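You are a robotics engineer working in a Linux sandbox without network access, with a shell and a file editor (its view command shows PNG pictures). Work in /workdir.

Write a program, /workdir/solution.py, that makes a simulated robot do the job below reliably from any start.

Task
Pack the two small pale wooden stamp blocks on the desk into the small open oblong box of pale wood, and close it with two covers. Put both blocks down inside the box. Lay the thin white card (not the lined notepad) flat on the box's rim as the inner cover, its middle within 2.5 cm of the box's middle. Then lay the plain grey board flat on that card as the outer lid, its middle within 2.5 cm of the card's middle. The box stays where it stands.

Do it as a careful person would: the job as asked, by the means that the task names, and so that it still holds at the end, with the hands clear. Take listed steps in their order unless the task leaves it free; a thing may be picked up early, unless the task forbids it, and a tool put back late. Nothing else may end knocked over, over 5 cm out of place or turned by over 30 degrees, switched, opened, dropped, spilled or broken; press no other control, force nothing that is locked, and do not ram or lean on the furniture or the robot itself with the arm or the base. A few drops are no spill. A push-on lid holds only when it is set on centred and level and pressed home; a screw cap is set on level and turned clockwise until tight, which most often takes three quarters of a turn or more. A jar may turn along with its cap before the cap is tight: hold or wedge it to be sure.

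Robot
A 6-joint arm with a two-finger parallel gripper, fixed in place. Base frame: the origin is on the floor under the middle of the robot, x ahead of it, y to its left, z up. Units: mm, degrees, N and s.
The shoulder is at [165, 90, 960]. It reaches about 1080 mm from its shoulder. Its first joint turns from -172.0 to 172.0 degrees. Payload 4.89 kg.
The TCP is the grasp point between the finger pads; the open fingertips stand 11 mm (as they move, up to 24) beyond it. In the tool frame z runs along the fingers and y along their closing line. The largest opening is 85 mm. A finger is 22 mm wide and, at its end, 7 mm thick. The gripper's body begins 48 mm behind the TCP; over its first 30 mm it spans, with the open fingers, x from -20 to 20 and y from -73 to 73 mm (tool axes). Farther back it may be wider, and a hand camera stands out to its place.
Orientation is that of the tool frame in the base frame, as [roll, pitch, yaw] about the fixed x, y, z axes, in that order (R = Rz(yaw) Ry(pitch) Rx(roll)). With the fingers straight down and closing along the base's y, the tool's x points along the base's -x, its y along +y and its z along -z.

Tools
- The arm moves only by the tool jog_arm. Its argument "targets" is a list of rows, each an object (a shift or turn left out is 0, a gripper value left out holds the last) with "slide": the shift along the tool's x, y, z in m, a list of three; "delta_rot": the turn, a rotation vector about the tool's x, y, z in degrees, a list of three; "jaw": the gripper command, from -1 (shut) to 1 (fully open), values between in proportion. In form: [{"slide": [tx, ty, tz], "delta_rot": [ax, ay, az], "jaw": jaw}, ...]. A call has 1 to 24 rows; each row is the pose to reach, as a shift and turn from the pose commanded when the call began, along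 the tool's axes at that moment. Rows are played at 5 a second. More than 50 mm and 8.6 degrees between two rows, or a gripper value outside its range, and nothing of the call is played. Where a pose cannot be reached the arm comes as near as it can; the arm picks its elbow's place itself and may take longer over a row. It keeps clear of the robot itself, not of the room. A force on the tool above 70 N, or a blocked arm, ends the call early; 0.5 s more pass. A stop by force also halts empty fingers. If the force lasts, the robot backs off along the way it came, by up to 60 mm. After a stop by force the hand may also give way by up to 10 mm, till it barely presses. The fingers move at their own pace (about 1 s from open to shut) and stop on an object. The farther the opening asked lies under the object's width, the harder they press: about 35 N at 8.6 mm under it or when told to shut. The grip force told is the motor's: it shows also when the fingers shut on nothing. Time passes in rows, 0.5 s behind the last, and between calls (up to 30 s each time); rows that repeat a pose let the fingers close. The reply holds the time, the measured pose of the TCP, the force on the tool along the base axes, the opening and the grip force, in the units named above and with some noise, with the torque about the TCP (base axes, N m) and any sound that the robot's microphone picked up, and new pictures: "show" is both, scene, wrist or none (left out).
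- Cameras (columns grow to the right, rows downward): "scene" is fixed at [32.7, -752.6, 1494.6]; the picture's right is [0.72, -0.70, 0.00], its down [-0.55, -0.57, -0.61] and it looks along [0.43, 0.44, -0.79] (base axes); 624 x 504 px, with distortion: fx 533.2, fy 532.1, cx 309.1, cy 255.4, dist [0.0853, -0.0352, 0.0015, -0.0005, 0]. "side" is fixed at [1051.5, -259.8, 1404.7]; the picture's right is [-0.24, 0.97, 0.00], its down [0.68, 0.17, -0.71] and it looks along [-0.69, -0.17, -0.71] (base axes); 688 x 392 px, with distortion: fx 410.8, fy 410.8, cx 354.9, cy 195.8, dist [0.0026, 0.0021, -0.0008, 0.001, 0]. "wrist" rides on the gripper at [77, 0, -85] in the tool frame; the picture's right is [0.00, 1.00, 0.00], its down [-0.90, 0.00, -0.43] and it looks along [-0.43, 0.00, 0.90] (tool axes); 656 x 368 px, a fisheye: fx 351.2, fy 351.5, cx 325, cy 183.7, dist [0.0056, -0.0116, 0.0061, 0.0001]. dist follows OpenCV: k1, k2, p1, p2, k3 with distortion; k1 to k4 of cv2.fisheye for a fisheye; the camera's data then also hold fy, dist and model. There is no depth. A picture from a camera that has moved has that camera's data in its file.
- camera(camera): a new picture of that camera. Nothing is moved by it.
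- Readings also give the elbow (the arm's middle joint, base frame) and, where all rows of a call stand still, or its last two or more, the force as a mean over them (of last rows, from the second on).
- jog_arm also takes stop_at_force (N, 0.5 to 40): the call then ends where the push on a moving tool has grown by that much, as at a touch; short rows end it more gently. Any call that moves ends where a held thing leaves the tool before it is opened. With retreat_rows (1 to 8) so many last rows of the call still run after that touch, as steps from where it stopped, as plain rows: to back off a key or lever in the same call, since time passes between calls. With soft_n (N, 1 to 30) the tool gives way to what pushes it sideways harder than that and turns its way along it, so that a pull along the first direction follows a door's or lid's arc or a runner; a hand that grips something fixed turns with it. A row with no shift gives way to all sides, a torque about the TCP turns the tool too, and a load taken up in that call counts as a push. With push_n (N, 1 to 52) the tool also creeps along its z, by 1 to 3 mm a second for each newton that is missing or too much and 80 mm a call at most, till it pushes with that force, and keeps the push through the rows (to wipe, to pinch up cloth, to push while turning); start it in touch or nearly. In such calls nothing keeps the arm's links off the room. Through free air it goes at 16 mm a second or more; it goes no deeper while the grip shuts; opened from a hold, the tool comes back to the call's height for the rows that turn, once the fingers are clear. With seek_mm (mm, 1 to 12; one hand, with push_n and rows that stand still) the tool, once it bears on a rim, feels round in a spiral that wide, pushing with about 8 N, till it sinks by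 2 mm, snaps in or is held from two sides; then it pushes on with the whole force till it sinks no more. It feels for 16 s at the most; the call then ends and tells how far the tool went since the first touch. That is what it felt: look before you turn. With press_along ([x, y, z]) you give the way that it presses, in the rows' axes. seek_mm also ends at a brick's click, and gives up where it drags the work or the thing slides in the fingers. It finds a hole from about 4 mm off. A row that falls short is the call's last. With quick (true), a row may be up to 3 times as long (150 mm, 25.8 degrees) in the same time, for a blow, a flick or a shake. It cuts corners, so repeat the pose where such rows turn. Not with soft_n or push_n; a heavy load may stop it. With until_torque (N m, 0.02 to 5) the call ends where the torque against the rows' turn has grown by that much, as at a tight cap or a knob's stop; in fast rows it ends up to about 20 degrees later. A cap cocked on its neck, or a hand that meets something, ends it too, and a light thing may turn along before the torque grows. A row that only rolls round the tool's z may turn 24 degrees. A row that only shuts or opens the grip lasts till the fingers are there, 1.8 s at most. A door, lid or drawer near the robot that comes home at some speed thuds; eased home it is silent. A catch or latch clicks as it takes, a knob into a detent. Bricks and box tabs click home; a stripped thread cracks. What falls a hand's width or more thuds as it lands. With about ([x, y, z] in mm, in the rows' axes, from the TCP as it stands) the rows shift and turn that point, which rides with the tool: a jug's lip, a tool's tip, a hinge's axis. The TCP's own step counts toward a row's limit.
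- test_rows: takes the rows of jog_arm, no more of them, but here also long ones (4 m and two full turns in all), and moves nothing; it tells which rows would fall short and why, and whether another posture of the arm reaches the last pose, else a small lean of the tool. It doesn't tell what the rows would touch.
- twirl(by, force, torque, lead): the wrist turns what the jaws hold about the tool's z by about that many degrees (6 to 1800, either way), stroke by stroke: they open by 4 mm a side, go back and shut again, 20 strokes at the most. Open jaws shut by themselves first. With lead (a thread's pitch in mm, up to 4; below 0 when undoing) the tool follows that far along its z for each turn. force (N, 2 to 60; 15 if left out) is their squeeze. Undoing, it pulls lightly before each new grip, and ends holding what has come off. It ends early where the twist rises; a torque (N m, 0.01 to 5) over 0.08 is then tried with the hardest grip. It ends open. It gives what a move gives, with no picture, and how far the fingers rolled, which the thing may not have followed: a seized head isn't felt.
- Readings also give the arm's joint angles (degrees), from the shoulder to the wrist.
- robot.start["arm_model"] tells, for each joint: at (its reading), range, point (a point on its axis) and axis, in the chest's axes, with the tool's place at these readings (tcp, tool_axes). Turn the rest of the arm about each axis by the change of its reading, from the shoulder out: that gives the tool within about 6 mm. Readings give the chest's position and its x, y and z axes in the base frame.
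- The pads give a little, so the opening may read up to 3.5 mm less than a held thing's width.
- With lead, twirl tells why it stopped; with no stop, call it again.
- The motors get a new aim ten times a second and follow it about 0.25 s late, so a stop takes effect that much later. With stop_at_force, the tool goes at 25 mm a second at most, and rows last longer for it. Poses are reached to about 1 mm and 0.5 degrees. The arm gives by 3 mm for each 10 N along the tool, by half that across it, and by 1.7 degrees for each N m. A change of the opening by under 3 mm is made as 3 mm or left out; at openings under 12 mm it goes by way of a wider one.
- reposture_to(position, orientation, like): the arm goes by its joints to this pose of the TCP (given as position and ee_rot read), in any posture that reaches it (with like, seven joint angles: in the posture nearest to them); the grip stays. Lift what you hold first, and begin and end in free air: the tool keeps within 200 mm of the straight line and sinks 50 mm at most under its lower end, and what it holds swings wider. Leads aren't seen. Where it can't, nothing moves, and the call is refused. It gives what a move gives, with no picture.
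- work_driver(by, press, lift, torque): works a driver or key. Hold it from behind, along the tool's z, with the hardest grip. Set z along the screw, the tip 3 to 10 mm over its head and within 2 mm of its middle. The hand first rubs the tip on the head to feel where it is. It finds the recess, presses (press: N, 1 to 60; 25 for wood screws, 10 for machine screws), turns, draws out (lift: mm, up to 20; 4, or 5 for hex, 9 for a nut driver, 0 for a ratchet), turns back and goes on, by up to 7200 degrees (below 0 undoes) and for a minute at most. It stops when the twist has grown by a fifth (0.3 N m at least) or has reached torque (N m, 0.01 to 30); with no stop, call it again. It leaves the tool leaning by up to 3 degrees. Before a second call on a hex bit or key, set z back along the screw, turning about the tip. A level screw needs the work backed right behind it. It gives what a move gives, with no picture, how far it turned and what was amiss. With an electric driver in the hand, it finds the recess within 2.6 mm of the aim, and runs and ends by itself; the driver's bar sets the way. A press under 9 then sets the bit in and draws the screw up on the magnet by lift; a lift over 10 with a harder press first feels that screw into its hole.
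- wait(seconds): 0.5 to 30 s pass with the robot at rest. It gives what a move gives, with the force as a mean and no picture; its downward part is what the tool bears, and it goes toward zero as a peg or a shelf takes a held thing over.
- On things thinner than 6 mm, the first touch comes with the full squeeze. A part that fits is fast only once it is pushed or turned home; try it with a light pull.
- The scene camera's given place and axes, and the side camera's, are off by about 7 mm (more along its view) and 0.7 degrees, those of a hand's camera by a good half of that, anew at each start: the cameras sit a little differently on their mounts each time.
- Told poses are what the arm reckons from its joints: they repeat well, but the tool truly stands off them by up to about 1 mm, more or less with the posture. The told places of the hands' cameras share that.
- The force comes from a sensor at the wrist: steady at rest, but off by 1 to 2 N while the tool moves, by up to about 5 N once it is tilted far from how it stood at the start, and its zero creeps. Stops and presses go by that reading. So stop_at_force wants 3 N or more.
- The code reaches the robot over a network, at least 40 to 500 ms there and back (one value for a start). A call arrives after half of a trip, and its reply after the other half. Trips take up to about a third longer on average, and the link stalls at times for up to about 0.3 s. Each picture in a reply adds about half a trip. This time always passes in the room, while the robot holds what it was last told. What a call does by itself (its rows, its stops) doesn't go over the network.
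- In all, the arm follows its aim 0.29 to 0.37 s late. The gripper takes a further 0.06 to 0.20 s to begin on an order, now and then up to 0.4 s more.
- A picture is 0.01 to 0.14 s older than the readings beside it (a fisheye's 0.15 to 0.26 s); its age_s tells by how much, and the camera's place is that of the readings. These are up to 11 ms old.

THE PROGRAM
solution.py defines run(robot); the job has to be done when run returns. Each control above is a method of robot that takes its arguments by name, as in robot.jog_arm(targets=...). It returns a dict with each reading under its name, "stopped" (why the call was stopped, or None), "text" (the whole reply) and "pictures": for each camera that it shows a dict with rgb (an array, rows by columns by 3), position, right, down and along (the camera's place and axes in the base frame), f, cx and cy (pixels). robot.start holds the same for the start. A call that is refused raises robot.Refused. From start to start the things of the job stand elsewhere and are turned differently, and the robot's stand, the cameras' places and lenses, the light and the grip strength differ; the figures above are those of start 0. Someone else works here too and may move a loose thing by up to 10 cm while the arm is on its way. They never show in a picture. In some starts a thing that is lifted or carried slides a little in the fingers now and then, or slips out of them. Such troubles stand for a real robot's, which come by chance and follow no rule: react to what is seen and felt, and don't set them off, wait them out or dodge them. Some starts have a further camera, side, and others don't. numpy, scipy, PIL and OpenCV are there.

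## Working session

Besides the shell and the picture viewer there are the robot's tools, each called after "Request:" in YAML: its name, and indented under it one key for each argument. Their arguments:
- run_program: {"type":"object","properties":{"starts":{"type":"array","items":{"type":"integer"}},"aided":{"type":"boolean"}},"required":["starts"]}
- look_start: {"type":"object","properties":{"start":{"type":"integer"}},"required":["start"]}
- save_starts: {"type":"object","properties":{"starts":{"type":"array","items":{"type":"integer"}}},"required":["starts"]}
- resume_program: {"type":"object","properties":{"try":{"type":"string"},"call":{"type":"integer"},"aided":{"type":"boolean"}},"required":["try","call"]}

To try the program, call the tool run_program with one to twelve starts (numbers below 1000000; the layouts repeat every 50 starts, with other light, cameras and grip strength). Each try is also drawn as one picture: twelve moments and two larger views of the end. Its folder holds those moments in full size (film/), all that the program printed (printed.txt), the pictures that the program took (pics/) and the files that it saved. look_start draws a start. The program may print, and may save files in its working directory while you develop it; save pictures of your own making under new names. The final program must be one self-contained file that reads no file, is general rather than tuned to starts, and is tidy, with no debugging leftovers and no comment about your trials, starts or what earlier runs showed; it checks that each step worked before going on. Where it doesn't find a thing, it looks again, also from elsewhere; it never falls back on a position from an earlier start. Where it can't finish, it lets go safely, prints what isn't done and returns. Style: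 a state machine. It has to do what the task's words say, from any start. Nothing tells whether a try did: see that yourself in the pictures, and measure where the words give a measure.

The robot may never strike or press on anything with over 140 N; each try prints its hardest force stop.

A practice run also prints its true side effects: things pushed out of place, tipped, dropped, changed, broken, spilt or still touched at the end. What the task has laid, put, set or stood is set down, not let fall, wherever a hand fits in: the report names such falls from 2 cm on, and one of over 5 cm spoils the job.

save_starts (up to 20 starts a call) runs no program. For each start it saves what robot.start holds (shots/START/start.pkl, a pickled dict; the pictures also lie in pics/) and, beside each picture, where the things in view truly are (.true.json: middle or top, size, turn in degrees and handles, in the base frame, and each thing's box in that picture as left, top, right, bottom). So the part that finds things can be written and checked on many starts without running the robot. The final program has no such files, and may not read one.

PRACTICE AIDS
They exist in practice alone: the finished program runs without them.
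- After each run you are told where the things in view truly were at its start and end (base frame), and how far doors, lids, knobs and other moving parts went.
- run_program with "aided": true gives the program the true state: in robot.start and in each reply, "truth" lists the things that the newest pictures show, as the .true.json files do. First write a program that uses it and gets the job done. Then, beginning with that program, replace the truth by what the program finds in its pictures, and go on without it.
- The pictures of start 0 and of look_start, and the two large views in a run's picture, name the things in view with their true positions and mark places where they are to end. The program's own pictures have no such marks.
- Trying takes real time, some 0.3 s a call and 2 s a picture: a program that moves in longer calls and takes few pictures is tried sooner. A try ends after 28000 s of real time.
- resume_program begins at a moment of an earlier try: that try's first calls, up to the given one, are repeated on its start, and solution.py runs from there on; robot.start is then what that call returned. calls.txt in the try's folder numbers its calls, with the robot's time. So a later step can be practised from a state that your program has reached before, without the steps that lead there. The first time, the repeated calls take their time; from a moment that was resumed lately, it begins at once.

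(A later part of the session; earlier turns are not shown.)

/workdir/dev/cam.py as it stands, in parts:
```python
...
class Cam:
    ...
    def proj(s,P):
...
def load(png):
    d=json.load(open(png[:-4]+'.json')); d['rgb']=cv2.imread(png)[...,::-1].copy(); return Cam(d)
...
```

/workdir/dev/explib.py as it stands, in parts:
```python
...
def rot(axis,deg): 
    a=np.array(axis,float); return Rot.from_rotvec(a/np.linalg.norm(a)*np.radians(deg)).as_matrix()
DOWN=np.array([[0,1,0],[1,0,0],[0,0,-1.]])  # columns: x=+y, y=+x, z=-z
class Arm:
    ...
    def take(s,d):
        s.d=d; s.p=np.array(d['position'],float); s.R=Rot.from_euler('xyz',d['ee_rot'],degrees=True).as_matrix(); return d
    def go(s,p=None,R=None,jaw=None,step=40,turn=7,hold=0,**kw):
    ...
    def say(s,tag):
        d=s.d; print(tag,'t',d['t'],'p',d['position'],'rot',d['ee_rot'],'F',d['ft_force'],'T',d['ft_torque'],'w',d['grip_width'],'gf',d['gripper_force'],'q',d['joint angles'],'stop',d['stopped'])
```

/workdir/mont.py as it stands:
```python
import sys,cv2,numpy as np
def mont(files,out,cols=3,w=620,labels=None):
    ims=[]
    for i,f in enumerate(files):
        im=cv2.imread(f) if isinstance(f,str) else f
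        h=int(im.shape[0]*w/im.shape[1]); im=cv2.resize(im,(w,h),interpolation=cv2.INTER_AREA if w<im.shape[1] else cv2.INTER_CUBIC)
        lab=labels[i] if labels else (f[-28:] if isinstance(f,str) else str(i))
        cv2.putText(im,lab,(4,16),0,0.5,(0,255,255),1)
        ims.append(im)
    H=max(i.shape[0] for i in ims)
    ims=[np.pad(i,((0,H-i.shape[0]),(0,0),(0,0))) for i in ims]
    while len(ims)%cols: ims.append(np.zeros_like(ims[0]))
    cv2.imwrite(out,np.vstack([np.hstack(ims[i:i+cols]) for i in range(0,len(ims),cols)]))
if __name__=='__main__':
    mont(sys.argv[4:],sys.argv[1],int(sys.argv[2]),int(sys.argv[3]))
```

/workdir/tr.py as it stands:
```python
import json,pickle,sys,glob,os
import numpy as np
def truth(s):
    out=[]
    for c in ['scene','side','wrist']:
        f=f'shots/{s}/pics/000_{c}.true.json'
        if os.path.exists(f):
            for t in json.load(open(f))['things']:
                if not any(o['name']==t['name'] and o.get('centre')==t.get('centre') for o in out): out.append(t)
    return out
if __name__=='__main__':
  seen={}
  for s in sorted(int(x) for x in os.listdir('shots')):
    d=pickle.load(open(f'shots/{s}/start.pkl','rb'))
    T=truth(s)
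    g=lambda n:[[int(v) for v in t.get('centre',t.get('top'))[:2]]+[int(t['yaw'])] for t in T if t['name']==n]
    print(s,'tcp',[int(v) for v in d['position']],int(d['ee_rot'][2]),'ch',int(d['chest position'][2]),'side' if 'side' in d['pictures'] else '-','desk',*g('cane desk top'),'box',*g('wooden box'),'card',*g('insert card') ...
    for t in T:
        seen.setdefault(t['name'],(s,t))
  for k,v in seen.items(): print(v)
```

View /workdir/v/a.png

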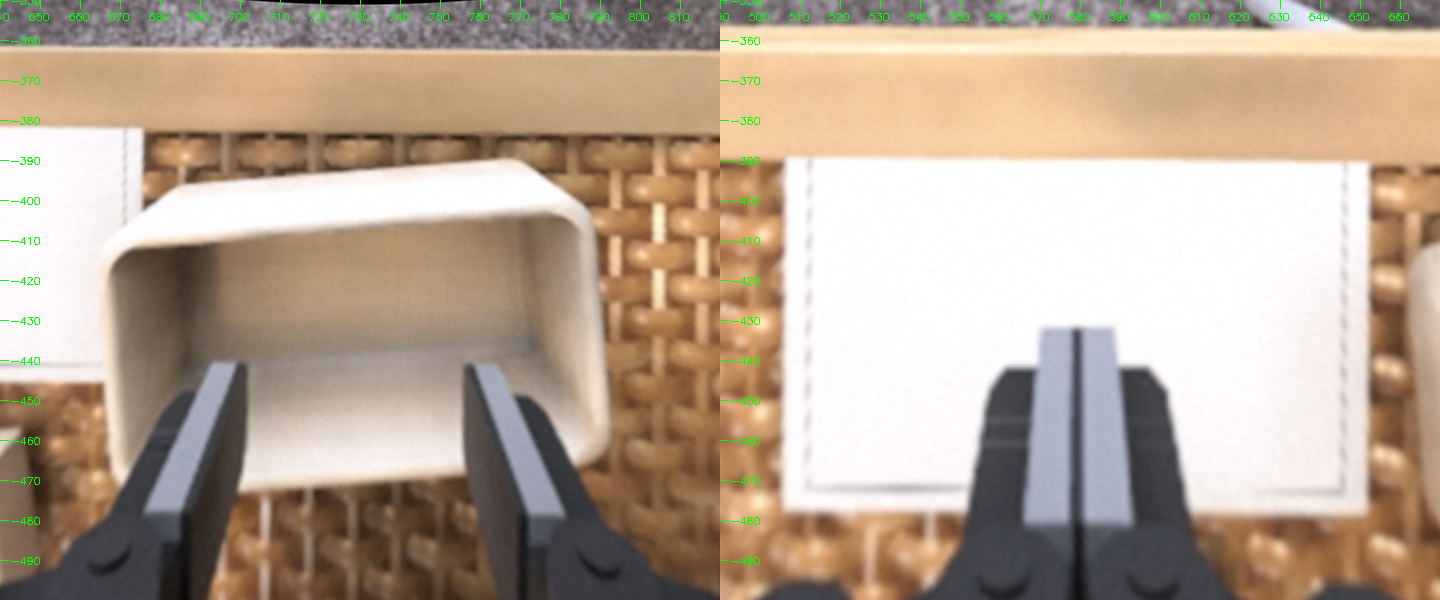

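```bash
cd /workdir; cut -c1-260 runs/004_start0/printed.txt | sed 's/would fall short: row 1 (row 1://; s/degrees/deg/g' | head -63;  python3 mont.py v/a.png 2 800 runs/004_start0/pics/0[1-9]*_wrist.png
```

```text
above t 4.7 p [439.6, -440.5, 769.9] rot [-179.7, 0.1, 89.8] F [-0.3, -0.2, 0.2] T [0.0, -0.02, 0.02] w 0.0 gf 27.2 q [-62.4, 31.9, 0.0, 110.0, 141.9, 90.3, 27.8] stop None
desk t 7.5 p [439.8, -440.6, 758.8] rot [-179.7, 0.1, 89.8] F [0.1, 0.0, 0.4] T [-0.02, 0.01, 0.01] w 0.0 gf 27.6 q [-62.5, 33.2, 0.0, 110.2, 143.3, 90.3, 27.8] stop stopped in row 6: the force on the tool changed by as much as was asked; the commanded pose no
  rest t 8.5 p [439.7, -440.6, 758.8] rot [-179.7, 0.1, 89.8] F [0.2, -0.1, 0.5] T [-0.01, 0.02, 0.01] w 0.0 gf 27.6 q [-62.4, 33.2, 0.0, 110.2, 143.4, 90.3, 27.8] stop None
trim t 13.3 p [439.1, -380.4, 759.0] rot [-179.7, 0.0, 90.3] F [-0.1, 0.2, 1.2] T [-0.02, 0.02, 0.01] w 0.0 gf 27.6 q [-59.4, 29.3, 0.0, 117.8, 147.0, 90.3, 30.3] stop stopped in row 5: the force on the tool changed by as much as was asked; the commanded pose 
  rest t 14.4 p [439.1, -380.4, 759.0] rot [-179.7, 0.1, 90.3] F [-0.2, -0.2, 0.5] T [0.01, -0.02, 0.02] w 0.0 gf 27.4 q [-59.4, 29.3, 0.0, 117.8, 147.0, 90.3, 30.3] stop None
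front t 20.1 p [440.8, -351.9, 749.6] rot [179.9, -0.1, 89.8] F [-0.2, 1.1, 0.5] T [-0.04, 0.02, 0.01] w 0.0 gf 27.7 q [-57.8, 29.0, 0.0, 121.2, 150.1, 89.8, 32.4] stop stopped in row 6: the force on the tool changed by as much as was asked; the commanded pose
  rest t 21.2 p [440.8, -351.9, 749.6] rot [179.9, -0.1, 89.8] F [-0.2, 0.6, -0.2] T [-0.05, 0.01, 0.01] w 0.0 gf 26.8 q [-57.8, 29.0, 0.0, 121.2, 150.2, 89.8, 32.4] stop None
card t 28.7 p [580.3, -455.5, 755.0] rot [179.9, 0.1, 90.3] F [0.1, 1.0, 2.9] T [0.0, 0.09, -0.02] w 60.0 gf 0.4 q [-52.4, 43.8, 0.0, 89.8, 133.7, 90.0, 37.3] stop stopped in row 5: the force on the tool changed by as much as was asked; the commanded pose now 
  rest t 29.8 p [580.2, -455.5, 755.0] rot [179.8, 0.1, 90.3] F [0.2, 0.7, 1.3] T [-0.05, 0.07, 0.0] w 60.0 gf 0.2 q [-52.4, 43.7, 0.0, 89.9, 133.8, 89.9, 37.3] stop None
drag t 31.4 p [579.7, -436.4, 754.5] rot [179.9, 0.2, 90.3] F [-0.1, -1.8, 4.1] T [0.01, 0.08, 0.02] w 60.4 gf 1.2 q [-51.4, 42.5, 0.0, 92.5, 135.2, 90.1, 38.3] stop None
drag t 33.0 p [579.9, -420.8, 754.7] rot [179.9, 0.3, 90.4] F [0.2, -1.8, 4.8] T [-0.04, 0.08, 0.04] w 60.4 gf 1.0 q [-50.5, 41.6, 0.0, 94.4, 136.2, 90.1, 39.2] stop None
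[{'name': 'insert card', 'centre': [580.0, -393.0, 735.0], 'size': [148.0, 105.0, 1.0], 'yaw': 0.0, 'tilt': 0, 'foot_top_z': [735.0, 736.0]}]
0 300 -30  the arm would meet the robot's body; short by 141.0 mm and 70.0 deg; no clear posture reaches the last pose from here; it does with the tool turned by [-8.0, -13.0, 0.0] deg about the base axes)
0 300 -45  the arm would meet the robot's body; short by 119.0 mm and 56.0 deg; no clear posture reaches the last pose from here; it does with the tool turned by [-11.0, -11.0, 0.0] deg about the base axes)
0 300 -60  the arm would meet the robot's body; short by 90.0 mm and 39.0 deg; no clear posture reaches the last pose from here; it does with the tool turned by [-13.0, -7.0, 0.0] deg about the base axes)
0 300 -75  joint 4 at its end (1 is at the shoulder); short by 64.0 mm and 25.0 deg; no clear posture reaches the last pose from here; it does with the tool turned by [-14.0, -4.0, 0.0] deg about the base axes)
0 300 -90  joint 4 at its end (1 is at the shoulder); short by 42.0 mm and 16.0 deg; no clear posture reaches the last pose from here; it does with the tool turned by [-11.0, 0.0, -11.0] deg about the base axes)
0 300 -110  the arm would meet the robot's body; short by 34.0 mm and 11.0 deg; no clear posture reaches the last pose from here; it does with the tool turned by [-14.0, 5.0, 0.0] deg about the base axes)
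0 400 -30  the arm would meet the robot's body; short by 75.0 mm and 50.0 deg; no clear posture reaches the last pose from here; it does with the tool turned by [-8.0, -13.0, 0.0] deg about the base axes)
0 400 -45  joint 4 at its end (1 is at the shoulder); short by 58.0 mm and 36.0 deg; no clear posture reaches the last pose from here; it does with the tool turned by [8.0, 8.0, -11.0] deg about the base axes)
0 400 -60  joint 4 at its end (1 is at the shoulder); short by 45.0 mm and 25.0 deg; no clear posture reaches the last pose from here; it does with the tool turned by [0.0, 0.0, -15.0] deg about the base axes)
0 400 -75  joint 4 at its end (1 is at the shoulder); short by 29.0 mm and 16.0 deg; another posture of the arm reaches the last pose)
0 400 -90  joint 4 at its end (1 is at the shoulder); short by 13.0 mm and 6.0 deg; another posture of the arm reaches the last pose)
0 400 -110  the arm would meet the robot's body; short by 18.0 mm and 8.0 deg; no clear posture reaches the last pose from here; it does with the tool turned by [-14.0, 5.0, 0.0] deg about the base axes)
0 500 -30  joint 4 at its end (1 is at the shoulder); short by 37.0 mm and 32.0 deg; another posture of the arm reaches the last pose)
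0 500 -45  joint 4 at its end (1 is at the shoulder); short by 28.0 mm and 23.0 deg; another posture of the arm reaches the last pose)
0 500 -60  joint 4 at its end (1 is at the shoulder); short by 17.0 mm and 13.0 deg; another posture of the arm reaches the last pose)
0 500 -75  joint 4 at its end (1 is at the shoulder); short by 5.0 mm and 3.0 deg; another posture of the arm reaches the last pose)
0 500 -90 every row is in reach
0 500 -110  joint 5 at its end (1 is at the shoulder); short by 18.0 mm and 12.0 deg; no clear posture reaches the last pose from here; it does with the tool turned by [-14.0, 5.0, 0.0] deg about the base axes)
0 600 -30  joint 4 at its end (1 is at the shoulder); short by 9.0 mm and 8.0 deg; another posture of the arm reaches the last pose)
0 600 -45 every row is in reach
0 600 -60 every row is in reach
0 600 -75 every row is in reach
0 600 -90 every row is in reach
0 600 -110  the arm would meet the robot's body; short by 54.0 mm and 37.0 deg; no clear posture reaches the last pose from here; it does with the tool turned by [-14.0, 5.0, 0.0] deg about the base axes)
1 300 -30  the arm would meet the robot's body; short by 123.0 mm and 36.0 deg; no clear posture reaches the last pose from here; it does with the tool turned by [0.0, 0.0, 15.0] deg about the base axes)
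1 300 -45  the arm would meet the robot's body; short by 133.0 mm and 41.0 deg; no clear posture reaches the last pose from here; it does with the tool turned by [-8.0, -8.0, 11.0] deg about the base axes)
1 300 -60  the arm would meet the robot's body; short by 139.0 mm and 45.0 deg; no clear posture reaches the last pose from here; it does with the tool turned by [-9.0, -5.0, 11.0] deg about the base axes)
1 300 -75  the arm would meet the robot's body; short by 143.0 mm and 50.0 deg; no clear posture reaches the last pose from here; it does with the tool turned by [14.0, 4.0, 0.0] deg about the base axes)
1 300 -90  the arm would meet the robot's body; short by 137.0 mm and 52.0 deg; no clear posture reaches the last pose from here; it does with the tool turned by [15.0, 0.0, 0.0] deg about the base axes)
1 300 -110  joint 4 at its end (1 is at the shoulder); short by 40.0 mm and 16.0 deg; no clear posture reaches the last pose from here; it does with the tool turned by [14.0, -5.0, 0.0] deg about the base axes)
1 400 -30  the arm would meet the robot's body; short by 88.0 mm and 35.0 deg; no clear posture reaches the last pose from here; it does with the tool turned by [0.0, 0.0, 15.0] deg about the base axes)
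1 400 -45  the arm would meet the robot's body; short by 95.0 mm and 40.0 deg; no clear posture reaches the last pose from here; it does with the tool turned by [11.0, 11.0, 0.0] deg about the base axes)
1 400 -60  the arm would meet the robot's body; short by 96.0 mm and 42.0 deg; no clear posture reaches the last pose from here; it does with the tool turned by [13.0, 7.0, 0.0] deg about the base axes)
1 400 -75  the arm would meet the robot's body; short by 85.0 mm and 39.0 deg; another posture of the arm reaches the last pose)
1 400 -90  joint 4 at its end (1 is at the shoulder); short by 30.0 mm and 15.0 deg; another posture of the arm reaches the last pose)
1 400 -110  the arm would meet the robot's body; short by 22.0 mm and 12.0 deg; no clear posture reaches the last pose from here; it does with the tool turned by [14.0, -5.0, 0.0] deg about the base axes)
1 500 -30  joint 4 at its end (1 is at the shoulder); short by 21.0 mm and 11.0 deg; another posture of the arm reaches the last pose)
1 500 -45  joint 4 at its end (1 is at the shoulder); short by 26.0 mm and 14.0 deg; another posture of the arm reaches the last pose)
1 500 -60  joint 4 at its end (1 is at the shoulder); short by 24.0 mm and 14.0 deg; another posture of the arm reaches the last pose)
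1 500 -75  joint 4 at its end (1 is at the shoulder); short by 9.0 mm and 6.0 deg; another posture of the arm reaches the last pose)
1 500 -90 every row is in reach
1 500 -110  the arm would meet the robot's body; short by 18.0 mm and 14.0 deg; no clear posture reaches the last pose from here; it does with the tool turned by [14.0, -5.0, 0.0] deg about the base axes)
1 600 -30  joint 4 at its end (1 is at the shoulder); short by 4.0 mm and 2.0 deg; another posture of the arm reaches the last pose)
1 600 -45 every row is in reach
1 600 -60 every row is in reach
1 600 -75 every row is in reach
1 600 -90 every row is in reach
1 600 -110  the arm would meet the robot's body; short by 18.0 mm and 15.0 deg; no clear posture reaches the last pose from here; it does with the tool turned by [14.0, -5.0, 0.0] deg about the base axes)
{'stopped': None, 'text': " the arm would meet the robot's body; short by 18.0 mm and 15.0 deg; no clear posture reaches the last pose from here; it does with the tool turned by [14.0, -5.0, 0.0] deg about the base axes)"
```

View /workdir/v/a.png

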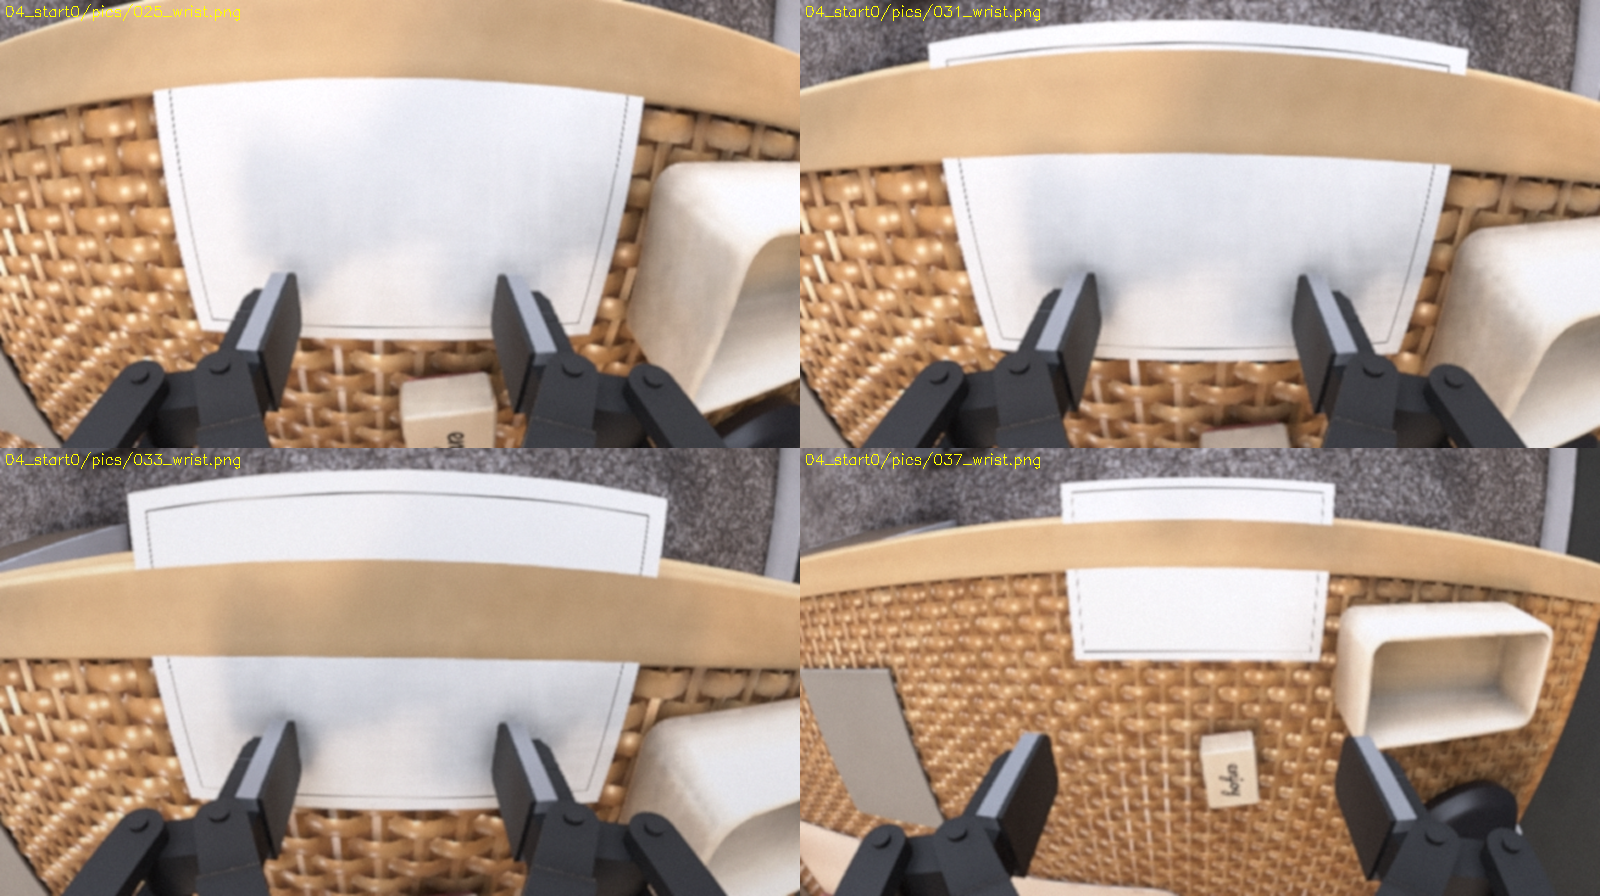

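```bash
cd /workdir; cat > dev/g1.py <<'EOF'
import sys; sys.path.insert(0,'dev'); sys.path.insert(0,'.')
from cam import *
from tr import *
from scipy.spatial.transform import Rotation as Rot
C=[]
for s in range(40):
    d=pickle.load(open(f'shots/{s}/start.pkl','rb'))
    R=Rot.from_euler('xyz',d['ee_rot'],degrees=True).as_matrix(); p=np.array(d['position'])
    for n in ('scene','side'):
        if n not in d['pictures']: continue
        c=Cam(d['pictures'][n]); v=R.T@(p-[0,0,-100]-c.p); dist=np.linalg.norm(v); v/=dist
        uv=c.proj(p+[0,0,160]); h,w=c.rgb.shape[:2]
        if 30<uv[0]<w-30 and 0<uv[1]<h-80: C.append((s,n,v,dist/c.f[0],c,p,R))
def plane(c,p,R,ax):
    U,V=np.meshgrid(np.arange(-130,130,0.6),np.arange(-300,40,0.6))
    P=p+U[...,None]*R[:,ax]+V[...,None]*R[:,2]
    uv=c.proj(P).astype(np.float32); im=cv2.remap(c.rgb,uv[...,0],uv[...,1],cv2.INTER_CUBIC)
    im=(255*(im/255.)**0.6).astype(np.uint8)
    for u in range(-120,130,20):
        for v in range(-300,40,20): cv2.circle(im,(int((u+130)/.6),int((v+300)/.6)),1 if (u%100 or v%100) else 3,(0,255,0),-1)
    return im
a=sorted(C,key=lambda t:-abs(t[2][1]))[:4]; b=sorted(C,key=lambda t:-abs(t[2][0]))[:4]
for t in a+b: print(t[:4])
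cv2.imwrite('v/a.png',np.vstack([np.hstack([plane(*t[4:],0) for t in a]),np.hstack([plane(*t[4:],1) for t in b])])[...,::-1])
EOF
python3 dev/g1.py
```

```text
(10, 'scene', array([ 0.27049635, -0.90260362,  0.33487077]), np.float64(1.606551897316597))
(21, 'side', array([0.33417149, 0.88426743, 0.32619094]), np.float64(1.6795600927579144))
(37, 'scene', array([ 0.23910805, -0.87937236,  0.41174214]), np.float64(1.4523035605969024))
(9, 'side', array([0.27438927, 0.85720861, 0.43577967]), np.float64(1.1566829156253062))
(26, 'scene', array([0.95009721, 0.05791658, 0.30653051]), np.float64(1.256131324677127))
(17, 'side', array([ 0.94445289, -0.03323031,  0.32696252]), np.float64(1.9150096157754397))
(30, 'side', array([ 0.88983993, -0.12464037,  0.43891876]), np.float64(1.1734736214402708))
(0, 'side', array([0.8884951 , 0.03171338, 0.45778895]), np.float64(1.6795852019091237))
```

View /workdir/v/a.png

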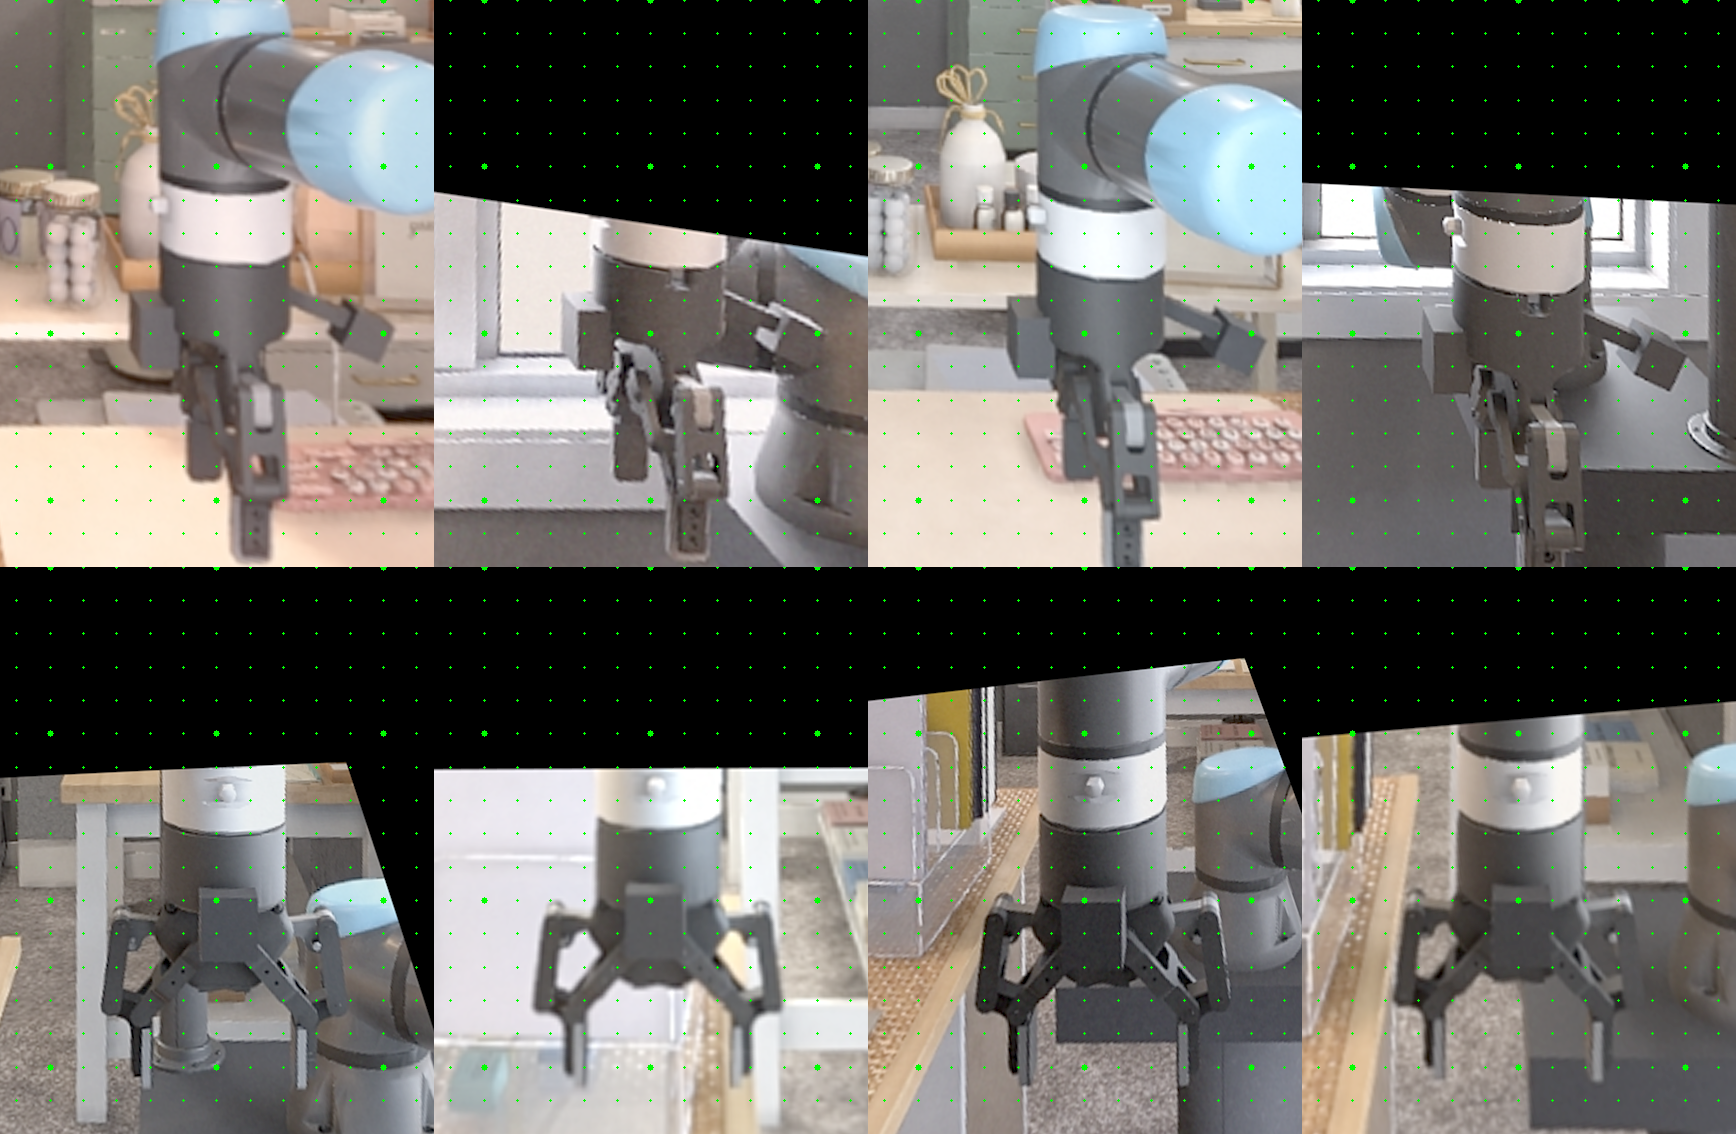

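```bash
cd /workdir; cat > dev/g2.py <<'EOF'
import sys; sys.path.insert(0,'dev'); sys.path.insert(0,'.')
from cam import *
from tr import *
def plane(c,p):
    v=p-c.p; v[2]=0; v/=np.linalg.norm(v); e=np.array([v[1],-v[0],0])
    U,V=np.meshgrid(np.arange(-150,150,0.6),np.arange(1060,700,-0.6))
    P=np.array([p[0],p[1],0])+U[...,None]*e+V[...,None]*[0,0,1]
    uv=c.proj(P).astype(np.float32); im=cv2.remap(c.rgb,uv[...,0],uv[...,1],cv2.INTER_CUBIC)
    im=(255*(im/255.)**0.7).astype(np.uint8)
    for u in range(-140,150,20):
        for w in range(700,1060,20): cv2.circle(im,(int((u+150)/.6),int((1060-w)/.6)),1 if (u%100 or w%100) else 3,(0,255,0),-1)
    print(v)
    return im
ims=[plane(load('runs/003_start0/pics/026_wrist.png'),np.array([736,-594,923.]))]
for s in (10,6):
    dk=[t for t in truth(s) if t['name']=='cane desk top'][0]['top']
    ims.append(plane(load(f'shots/{s}/pics/000_scene.png'),np.array([dk[0]+586,dk[1]+101,923.])))
cv2.imwrite('v/a.png',np.hstack(ims)[...,::-1])
EOF
python3 dev/g2.py
cat >> dev/explib.py <<'EOF'
def ik(p,R,flip):
    w=p-242*R[:,2]-[60,0,960]
    q1=np.arctan2(w[1],w[0])-np.arcsin(134/np.hypot(w[0],w[1]))
    r=np.array([np.cos(q1),np.sin(q1),0]); l=np.array([-r[1],r[0],0])
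    q5=np.arccos(R[:,2]@l)*(-1 if flip else 1)
    u=np.cross(R[:,2],l)/np.sin(q5)
    a,b=(w-100*u)@r,(w-100*u)[2]
    q3=np.arccos((a*a+b*b-425**2-392**2)/(2*425*392))
    q2=np.arctan2(a,b)-np.arctan2(392*np.sin(q3),425+392*np.cos(q3))
    q4=np.degrees(q2+q3-np.arctan2(u@r,u[2]))+90; q4=(q4+76)%360-76
    q6=np.arctan2(np.cross(-u,R[:,0])@R[:,2],-u@R[:,0])
    return [np.degrees(q1),np.degrees(q2),0,np.degrees(q3),q4,np.degrees(q5),np.degrees(q6)]
def level(head,up,pitch=0):
    z=np.array([np.cos(np.radians(head)),np.sin(np.radians(head)),0]); y=np.array([0,0,1. if up else -1.]); R=np.stack([np.cross(y,z),y,z],1)
    return rot(np.cross([0,0,1],z),pitch)@R
def eul(R): return list(Rot.from_matrix(R).as_euler('xyz',degrees=True))
EOF
cat > dev/e3.py <<'EOF'
def run(robot):
    a=Arm(robot); log=[]
    def pic(tag,c='wrist'):
        d=robot.camera(camera=c); log.append((tag,d)); return d
    def touch(tag,d,f=3):
        robot.wait(seconds=0.5)
        a.go(a.p+np.array(d,float),step=3,stop_at_force=f); print(tag,a.p,a.d['grip_width'],bool(a.d['stopped']))
    print(np.round(ik(a.p,a.R,0),1),a.d['joint angles'])
    Y=rot([0,0,1],90)@DOWN
    a.go([400,-300,800],Y,jaw=36,hold=2)
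    for depth in (4,10,16,22,28,34,40,46,55):
        z=735+22.5-depth
        a.go([400,-300,z],Y,hold=1); touch(f'y depth {depth}',[0,-45,0]); print('   half span',a.p[1]+363); a.go([400,-300,z],Y)
    a.go([400,-300,800],DOWN)
    for depth in (10,28,34,40,46,55):
        z=735+22.5-depth
        a.go([400,-330,z],DOWN,hold=1); touch(f'x depth {depth}',[0,-30,0]); print('   half span',a.p[1]+363); a.go([400,-330,z],DOWN)
    a.go([400,-330,800],DOWN)
    a.go([580,-455,790],DOWN,jaw=60,hold=2); a.go([580,-455,765],DOWN,hold=1)
    touch('card',[0,0,-20])
    a.go(a.p+[-100,36,0],step=8,push_n=5); a.say('drag')
    a.go(a.p+[0,0,40],DOWN); a.go([480,-350,930],DOWN,jaw=30,hold=2); d=pic('c3'); c=[t for t in d['truth'] if 'card' in t['name']][0]; print(c)
    H=level(-85,1); p=np.array([560,-300,950.]); print(np.round(ik(p,H,1),1))
    a.take(robot.reposture_to(position=list(p),orientation=eul(H),like=ik(p,H,1))); a.say('rep'); print(a.d['text'])
    for up in (1,):
      for y in (-330,-380,-430):
       for x in (300,350,400,450,500,800):
        s=''
        for head in (-60,-70,-80,-90,-100,-110):
          R=level(head,up); p=np.array([x,y,736.])
          r=robot.test_rows(targets=[{'slide':list(a.R.T@(p-a.p)/1000),'delta_rot':list(Rot.from_matrix(a.R.T@R).as_rotvec(degrees=True))}])
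          t=r['text']; s+=' %d:%s'%(head,'ok' if 'every row' in t else t.split('row 1: ')[1].split(';')[0][-14:])
        print(y,x,s)
    H=level(-90,1); cx,cy=c['centre'][:2]; ty=cy+52.5-15+24
    a.go([cx,ty+40,850],H); a.go([cx,ty+40,736.8],H,hold=1); a.say('pre'); pic('pre')
    a.go([cx,ty,736.8],H,step=10,hold=1); a.say('at'); pic('at')
    a.go(jaw=0,hold=3); a.say('shut'); pic('shut'); pic('shut','side')
    a.go(a.p+[0,0,80],H,step=10,hold=1); a.say('lift'); d=pic('lift'); pic('lift','side');pic('lift','scene');print([t for t in d['truth'] if 'card' in t['name']])
    H2=level(-85,1); zz=H2[:,2]; p=np.array([729,-439,0])-zz*(52.5-15+24+6)
    a.go([p[0],p[1],820],H2,step=20); a.go([p[0],p[1],790],H2,step=10,hold=1); a.say('over'); pic('over')
    a.go(jaw=20,hold=3); a.say('open'); pic('open'); a.go(a.p-zz*50,H2,step=10); a.say('back'); a.go(a.p+[0,0,100],H2); d=pic('back');print([t for t in d['truth'] if 'card' in t['name'] or 'box' in t['name']])
    pickle.dump(log,open('log.pkl','wb'))
EOF
cat dev/explib.py dev/e3.py > solution.py
```

```text
[ 0.53161609 -0.84698544  0.        ]
[ 0.04318986 -0.99906688  0.        ]
[-0.07038543 -0.99751987  0.        ]
```

View /workdir/v/a.png

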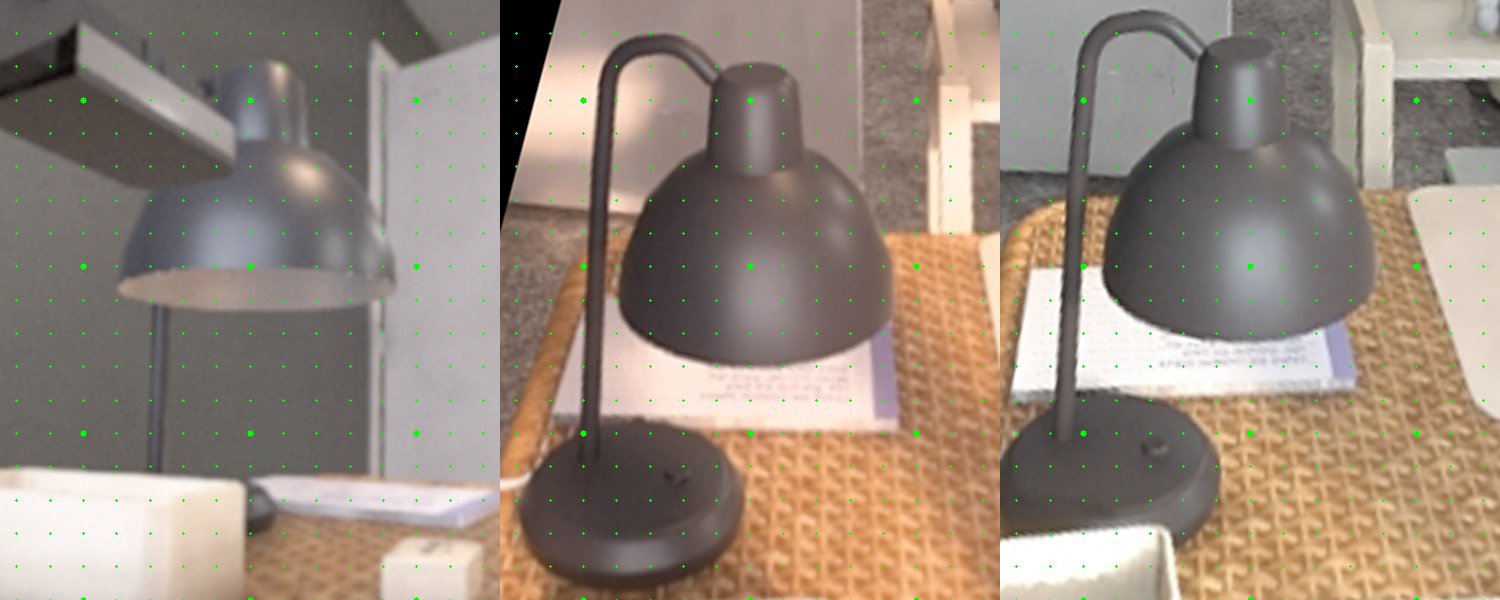

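Request:
run_program:
  starts: [0]
  aided: true

```text
start 0: the program ran to its end; ended at 138 s after 200 calls; force stops 0; side effects: none; picture: runs/005_start0/film.png
truly, at the start (base frame, mm): wooden stamp middle [421.0, -585.0, 746.0], turned 69.0 degrees; wooden box middle [729.0, -439.0, 760.0], turned 5.0 degrees; wooden stamp middle [602.0, -519.0, 746.0], turned -82.0 degrees; insert card middle [580.0, -427.0, 735.0], turned 0.0 degrees; cane desk top top [150.0, -695.0, 735.0], turned 0.0 degrees; cover board middle [296.0, -533.0, 737.0], turned 0.0 degrees
truly, at the end (base frame, mm): wooden stamp middle [421.0, -585.0, 746.0], turned 69.0 degrees; wooden box middle [729.0, -439.0, 760.0], turned 5.0 degrees; wooden stamp middle [602.0, -519.0, 746.0], turned -82.0 degrees; insert card middle [729.0, -432.0, 785.0], turned 5.0 degrees; cane desk top top [150.0, -695.0, 735.0], turned 0.0 degrees; cover board middle [296.0, -533.0, 737.0], turned 0.0 degrees; desk lamp shade middle [736.0, -594.0, 923.0], turned to -0.0 degrees (shut 0.0, open 50.0); desk lamp button middle [786.0, -611.0, 767.0], slid to -0.0 (shut 0.0, open 2.0); desk lamp middle [815.0, -620.0, 885.0], turned -108.0 degrees
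truly, parts that move: desk lamp shade turns from 0 (shut) to 50 (open) degrees: -0 at the start, -0 to -0 on the way, -0 at the end; desk lamp button slides from 0 (shut) to 2 (open) mm: -0 at the start, -0 to -0 on the way, -0 at the end
0 350  -60:e robot's body -70:e robot's body -80:e robot's body -90:ok -100:ok -110:ok
-380 400  -60:e robot's body -70:e robot's body -80:ok -90:ok -100:ok -110:e robot's body
-380 450  -60:ok -70:ok -80:ok -90:ok -100:ok -110:e robot's body
-380 500  -60:ok -70:ok -80:ok -90:ok -100:ok -110:e robot's body
-380 800  -60:ok -70:ok -80:ok -90:e robot's body -100:e robot's body -110:e robot's body
-430 300  -60:e robot's body -70:e robot's body -80:e robot's body -90:e robot's body -100:ok -110:ok
-430 350  -60:e robot's body -70:e robot's body -80:e robot's body -90:ok -100:ok -110:ok
-430 400  -60:e robot's body -70:ok -80:ok -90:ok -100:ok -110:ok
-430 450  -60:ok -70:ok -80:ok -90:ok -100:ok -110:e robot's body
-430 500  -60:ok -70:ok -80:ok -90:ok -100:ok -110:e robot's body
-430 800  -60:ok -70:ok -80:ok -90:ok -100:e robot's body -110:e robot's body
pre t 121.0 p [500.0, -294.5, 736.7] rot [90.4, 0.0, -0.1] F [-1.7, -1.8, 2.4] T [0.26, 0.06, 0.27] w 30.4 gf 0.0 q [-24.4, 52.3, 0.0, 114.7, 76.1, -155.7, -89.1] stop None
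at t 122.9 p [500.0, -336.1, 737.0] rot [89.7, 0.0, -0.1] F [-1.8, -1.4, 2.2] T [0.2, 0.06, 0.27] w 30.4 gf 0.0 q [-29.4, 52.8, 0.0, 113.9, 77.2, -150.7, -90.5] stop None
shut t 125.3 p [500.1, -336.0, 737.0] rot [89.7, 0.0, -0.1] F [-1.9, -1.2, 2.4] T [0.24, 0.07, 0.28] w 0.8 gf 27.3 q [-29.4, 52.8, 0.0, 113.9, 77.2, -150.7, -90.4] stop None
lift t 128.0 p [499.8, -335.8, 817.8] rot [90.1, -0.4, 0.0] F [-1.5, -1.7, 1.7] T [0.17, 0.06, 0.22] w 0.8 gf 26.4 q [-29.3, 41.1, 0.0, 116.3, 67.1, -150.7, -89.4] stop None
[{'name': 'insert card', 'centre': [499.0, -396.0, 817.0], 'size': [148.0, 105.0, 1.0], 'yaw': -1.0, 'tilt': 0, 'foot_top_z': [816.0, 818.0]}]
over t 132.8 p [723.2, -371.8, 790.4] rot [90.1, 0.0, 5.3] F [-1.7, -1.7, 1.9] T [0.21, 0.08, 0.28] w 0.8 gf 27.6 q [-23.4, 60.0, 0.0, 76.0, 45.8, -151.3, -89.8] stop None
open t 134.6 p [723.2, -371.8, 790.4] rot [90.1, 0.0, 5.3] F [-1.6, -1.6, 2.3] T [0.24, 0.08, 0.27] w 19.9 gf 0.0 q [-23.4, 60.0, 0.0, 76.0, 45.8, -151.3, -89.8] stop None
back t 136.5 p [719.1, -321.6, 789.7] rot [90.1, 0.0, 4.9] F [-1.5, -1.4, 2.5] T [0.26, 0.07, 0.23] w 19.9 gf 0.1 q [-19.2, 59.1, 0.0, 78.3, 47.0, -155.9, -89.7] stop None
[{'name': 'wooden box', 'centre': [729.0, -439.0, 760.0], 'size': [130.0, 70.0, 50.0], 'yaw': 5.0, 'tilt': 0, 'foot_top_z': [735.0, 785.0]}, {'name': 'insert card', 'centre': [729.0, -432.0, 785.0], 'size': [148.0, 105.0, 1.0], 'yaw': 5.0, 'tilt': 0, 'foot_top_z': [785.0, 786.0]}]
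```

```bash
cd /workdir; cut -c1-200 runs/005_start0/printed.txt | sed "s/e robot's body/X/g" | grep -v "^[xy] depth" | head -58; grep "depth" runs/005_start0/printed.txt | cut -c1-70; python3 mont.py v/a.png 3 600 $(ls runs/005_start0/pics/*.png | tail -10 | head -9)
```

```text
[-49.5  -4.7   0.  117.7 113.   90.1 -49.4] [-49.5, -4.7, 0.0, 117.7, 113.0, 90.0, -49.5]
   half span 24.30000000000001
   half span 31.30000000000001
   half span 31.899999999999977
   half span 32.0
   half span 32.10000000000002
   half span 32.69999999999999
   half span 37.89999999999998
   half span 48.69999999999999
   half span 52.89999999999998
   half span 11.5
   half span 11.5
   half span 11.600000000000023
   half span 12.800000000000011
   half span 14.600000000000023
   half span 15.899999999999977
card [ 579.8 -455.1  754.7] 60.4 True
drag t 101.7 p [480.3, -419.8, 754.3] rot [179.7, 0.2, 89.8] F [2.2, -0.3, 4.6] T [0.05, 0.0, -0.01] w 60.8 gf 0.8 q [-58.1, 34.7, 0.0, 108.4, 143.5, 89.8, 32.2] stop None
{'name': 'insert card', 'centre': [500.0, -397.0, 735.0], 'size': [148.0, 105.0, 1.0], 'yaw': -1.0, 'tilt': 0, 'foot_top_z': [735.0, 736.0]}
[ -23.1   27.5    0.   109.5   47.  -151.9  -90. ]
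rep t 110.3 p [560.0, -299.5, 950.3] rot [89.9, 0.1, 5.0] F [-1.5, -1.7, 1.8] T [0.16, 0.06, 0.26] w 30.4 gf 0.1 q [-23.1, 27.5, 0.0, 109.5, 47.3, -152.0, -90.3] stop None
t: 110.3
position: [560.0, -299.5, 950.3]
ee_rot: [89.9, 0.1, 5.0]
ft_force: [-1.5, -1.7, 1.8]
ft_torque: [0.16, 0.06, 0.26]
grip_width: 30.4
gripper_force: 0.1
joint angles: [-23.1, 27.5, 0.0, 109.5, 47.3, -152.0, -90.3]
elbow: [244.0, -70.9, 1337.1]
chest position: [-0.1, 0.1, 960.3]
chest axes: [[1.0, 0.0, 0.0], [0.0, 1.0, 0.0], [0.0, 0.0, 1.0]]
-330 300  -60:X -70:X -80:X -90:X -100:ok -110:ok
-330 350  -60:X -70:X -80:X -90:ok -100:ok -110:X
-330 400  -60:X -70:ok -80:ok -90:ok -100:ok -110:X
-330 450  -60:ok -70:ok -80:ok -90:ok -100:X -110:X
-330 500  -60:ok -70:ok -80:ok -90:ok -100:X -110:X
-330 800  -60:ok -70:ok -80:ok -90:X -100:X -110:X
-380 300  -60:X -70:X -80:X -90:X -100:ok -110:ok
-380 350  -60:X -70:X -80:X -90:ok -100:ok -110:ok
-380 400  -60:X -70:X -80:ok -90:ok -100:ok -110:X
-380 450  -60:ok -70:ok -80:ok -90:ok -100:ok -110:X
-380 500  -60:ok -70:ok -80:ok -90:ok -100:ok -110:X
-380 800  -60:ok -70:ok -80:ok -90:X -100:X -110:X
-430 300  -60:X -70:X -80:X -90:X -100:ok -110:ok
-430 350  -60:X -70:X -80:X -90:ok -100:ok -110:ok
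-430 400  -60:X -70:ok -80:ok -90:ok -100:ok -110:ok
-430 450  -60:ok -70:ok -80:ok -90:ok -100:ok -110:X
-430 500  -60:ok -70:ok -80:ok -90:ok -100:ok -110:X
-430 800  -60:ok -70:ok -80:ok -90:ok -100:X -110:X
pre t 121.0 p [500.0, -294.5, 736.7] rot [90.4, 0.0, -0.1] F [-1.7, -1.8, 2.4] T [0.26, 0.06, 0.27] w 30.4 gf 0.0 q [-24.4, 52.3, 0.0, 114.7, 76.1, -155.7, -89.1] stop None
at t 122.9 p [500.0, -336.1, 737.0] rot [89.7, 0.0, -0.1] F [-1.8, -1.4, 2.2] T [0.2, 0.06, 0.27] w 30.4 gf 0.0 q [-29.4, 52.8, 0.0, 113.9, 77.2, -150.7, -90.5] stop None
shut t 125.3 p [500.1, -336.0, 737.0] rot [89.7, 0.0, -0.1] F [-1.9, -1.2, 2.4] T [0.24, 0.07, 0.28] w 0.8 gf 27.3 q [-29.4, 52.8, 0.0, 113.9, 77.2, -150.7, -90.4] stop None
lift t 128.0 p [499.8, -335.8, 817.8] rot [90.1, -0.4, 0.0] F [-1.5, -1.7, 1.7] T [0.17, 0.06, 0.22] w 0.8 gf 26.4 q [-29.3, 41.1, 0.0, 116.3, 67.1, -150.7, -89.4] stop None
[{'name': 'insert card', 'centre': [499.0, -396.0, 817.0], 'size': [148.0, 105.0, 1.0], 'yaw': -1.0, 'tilt': 0, 'foot_top_z': [816.0, 818.0]}]
over t 132.8 p [723.2, -371.8, 790.4] rot [90.1, 0.0, 5.3] F [-1.7, -1.7, 1.9] T [0.21, 0.08, 0.28] w 0.8 gf 27.6 q [-23.4, 60.0, 0.0, 76.0, 45.8, -151.3, -89.8] stop None
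open t 134.6 p [723.2, -371.8, 790.4] rot [90.1, 0.0, 5.3] F [-1.6, -1.6, 2.3] T [0.24, 0.08, 0.27] w 19.9 gf 0.0 q [-23.4, 60.0, 0.0, 76.0, 45.8, -151.3, -89.8] stop None
back t 136.5 p [719.1, -321.6, 789.7] rot [90.1, 0.0, 4.9] F [-1.5, -1.4, 2.5] T [0.26, 0.07, 0.23] w 19.9 gf 0.1 q [-19.2, 59.1, 0.0, 78.3, 47.0, -155.9, -89.7] stop None
y depth 4 [ 400.4 -338.7  753.1] 36.4 True
y depth 10 [ 400.3 -331.7  748.5] 36.4 True
y depth 16 [ 399.7 -331.1  741.4] 36.0 True
y depth 22 [ 400.2 -331.   736.1] 36.0 True
y depth 28 [ 400.1 -330.9  729.2] 36.0 True
y depth 34 [ 400.1 -330.3  723.6] 36.0 True
y depth 40 [ 400.  -325.1  717.7] 36.4 True
y depth 46 [ 400.  -314.3  711.7] 36.4 True
y depth 55 [ 399.9 -310.1  702.8] 36.4 True
x depth 10 [ 400.  -351.5  747.3] 36.4 True
x depth 28 [ 400.5 -351.5  729.5] 36.4 True
x depth 34 [ 400.2 -351.4  723.7] 36.4 True
x depth 40 [ 399.9 -350.2  718.5] 36.4 True
x depth 46 [ 400.1 -348.4  711.4] 36.4 True
x depth 55 [ 399.5 -347.1  702.7] 36.4 True
```

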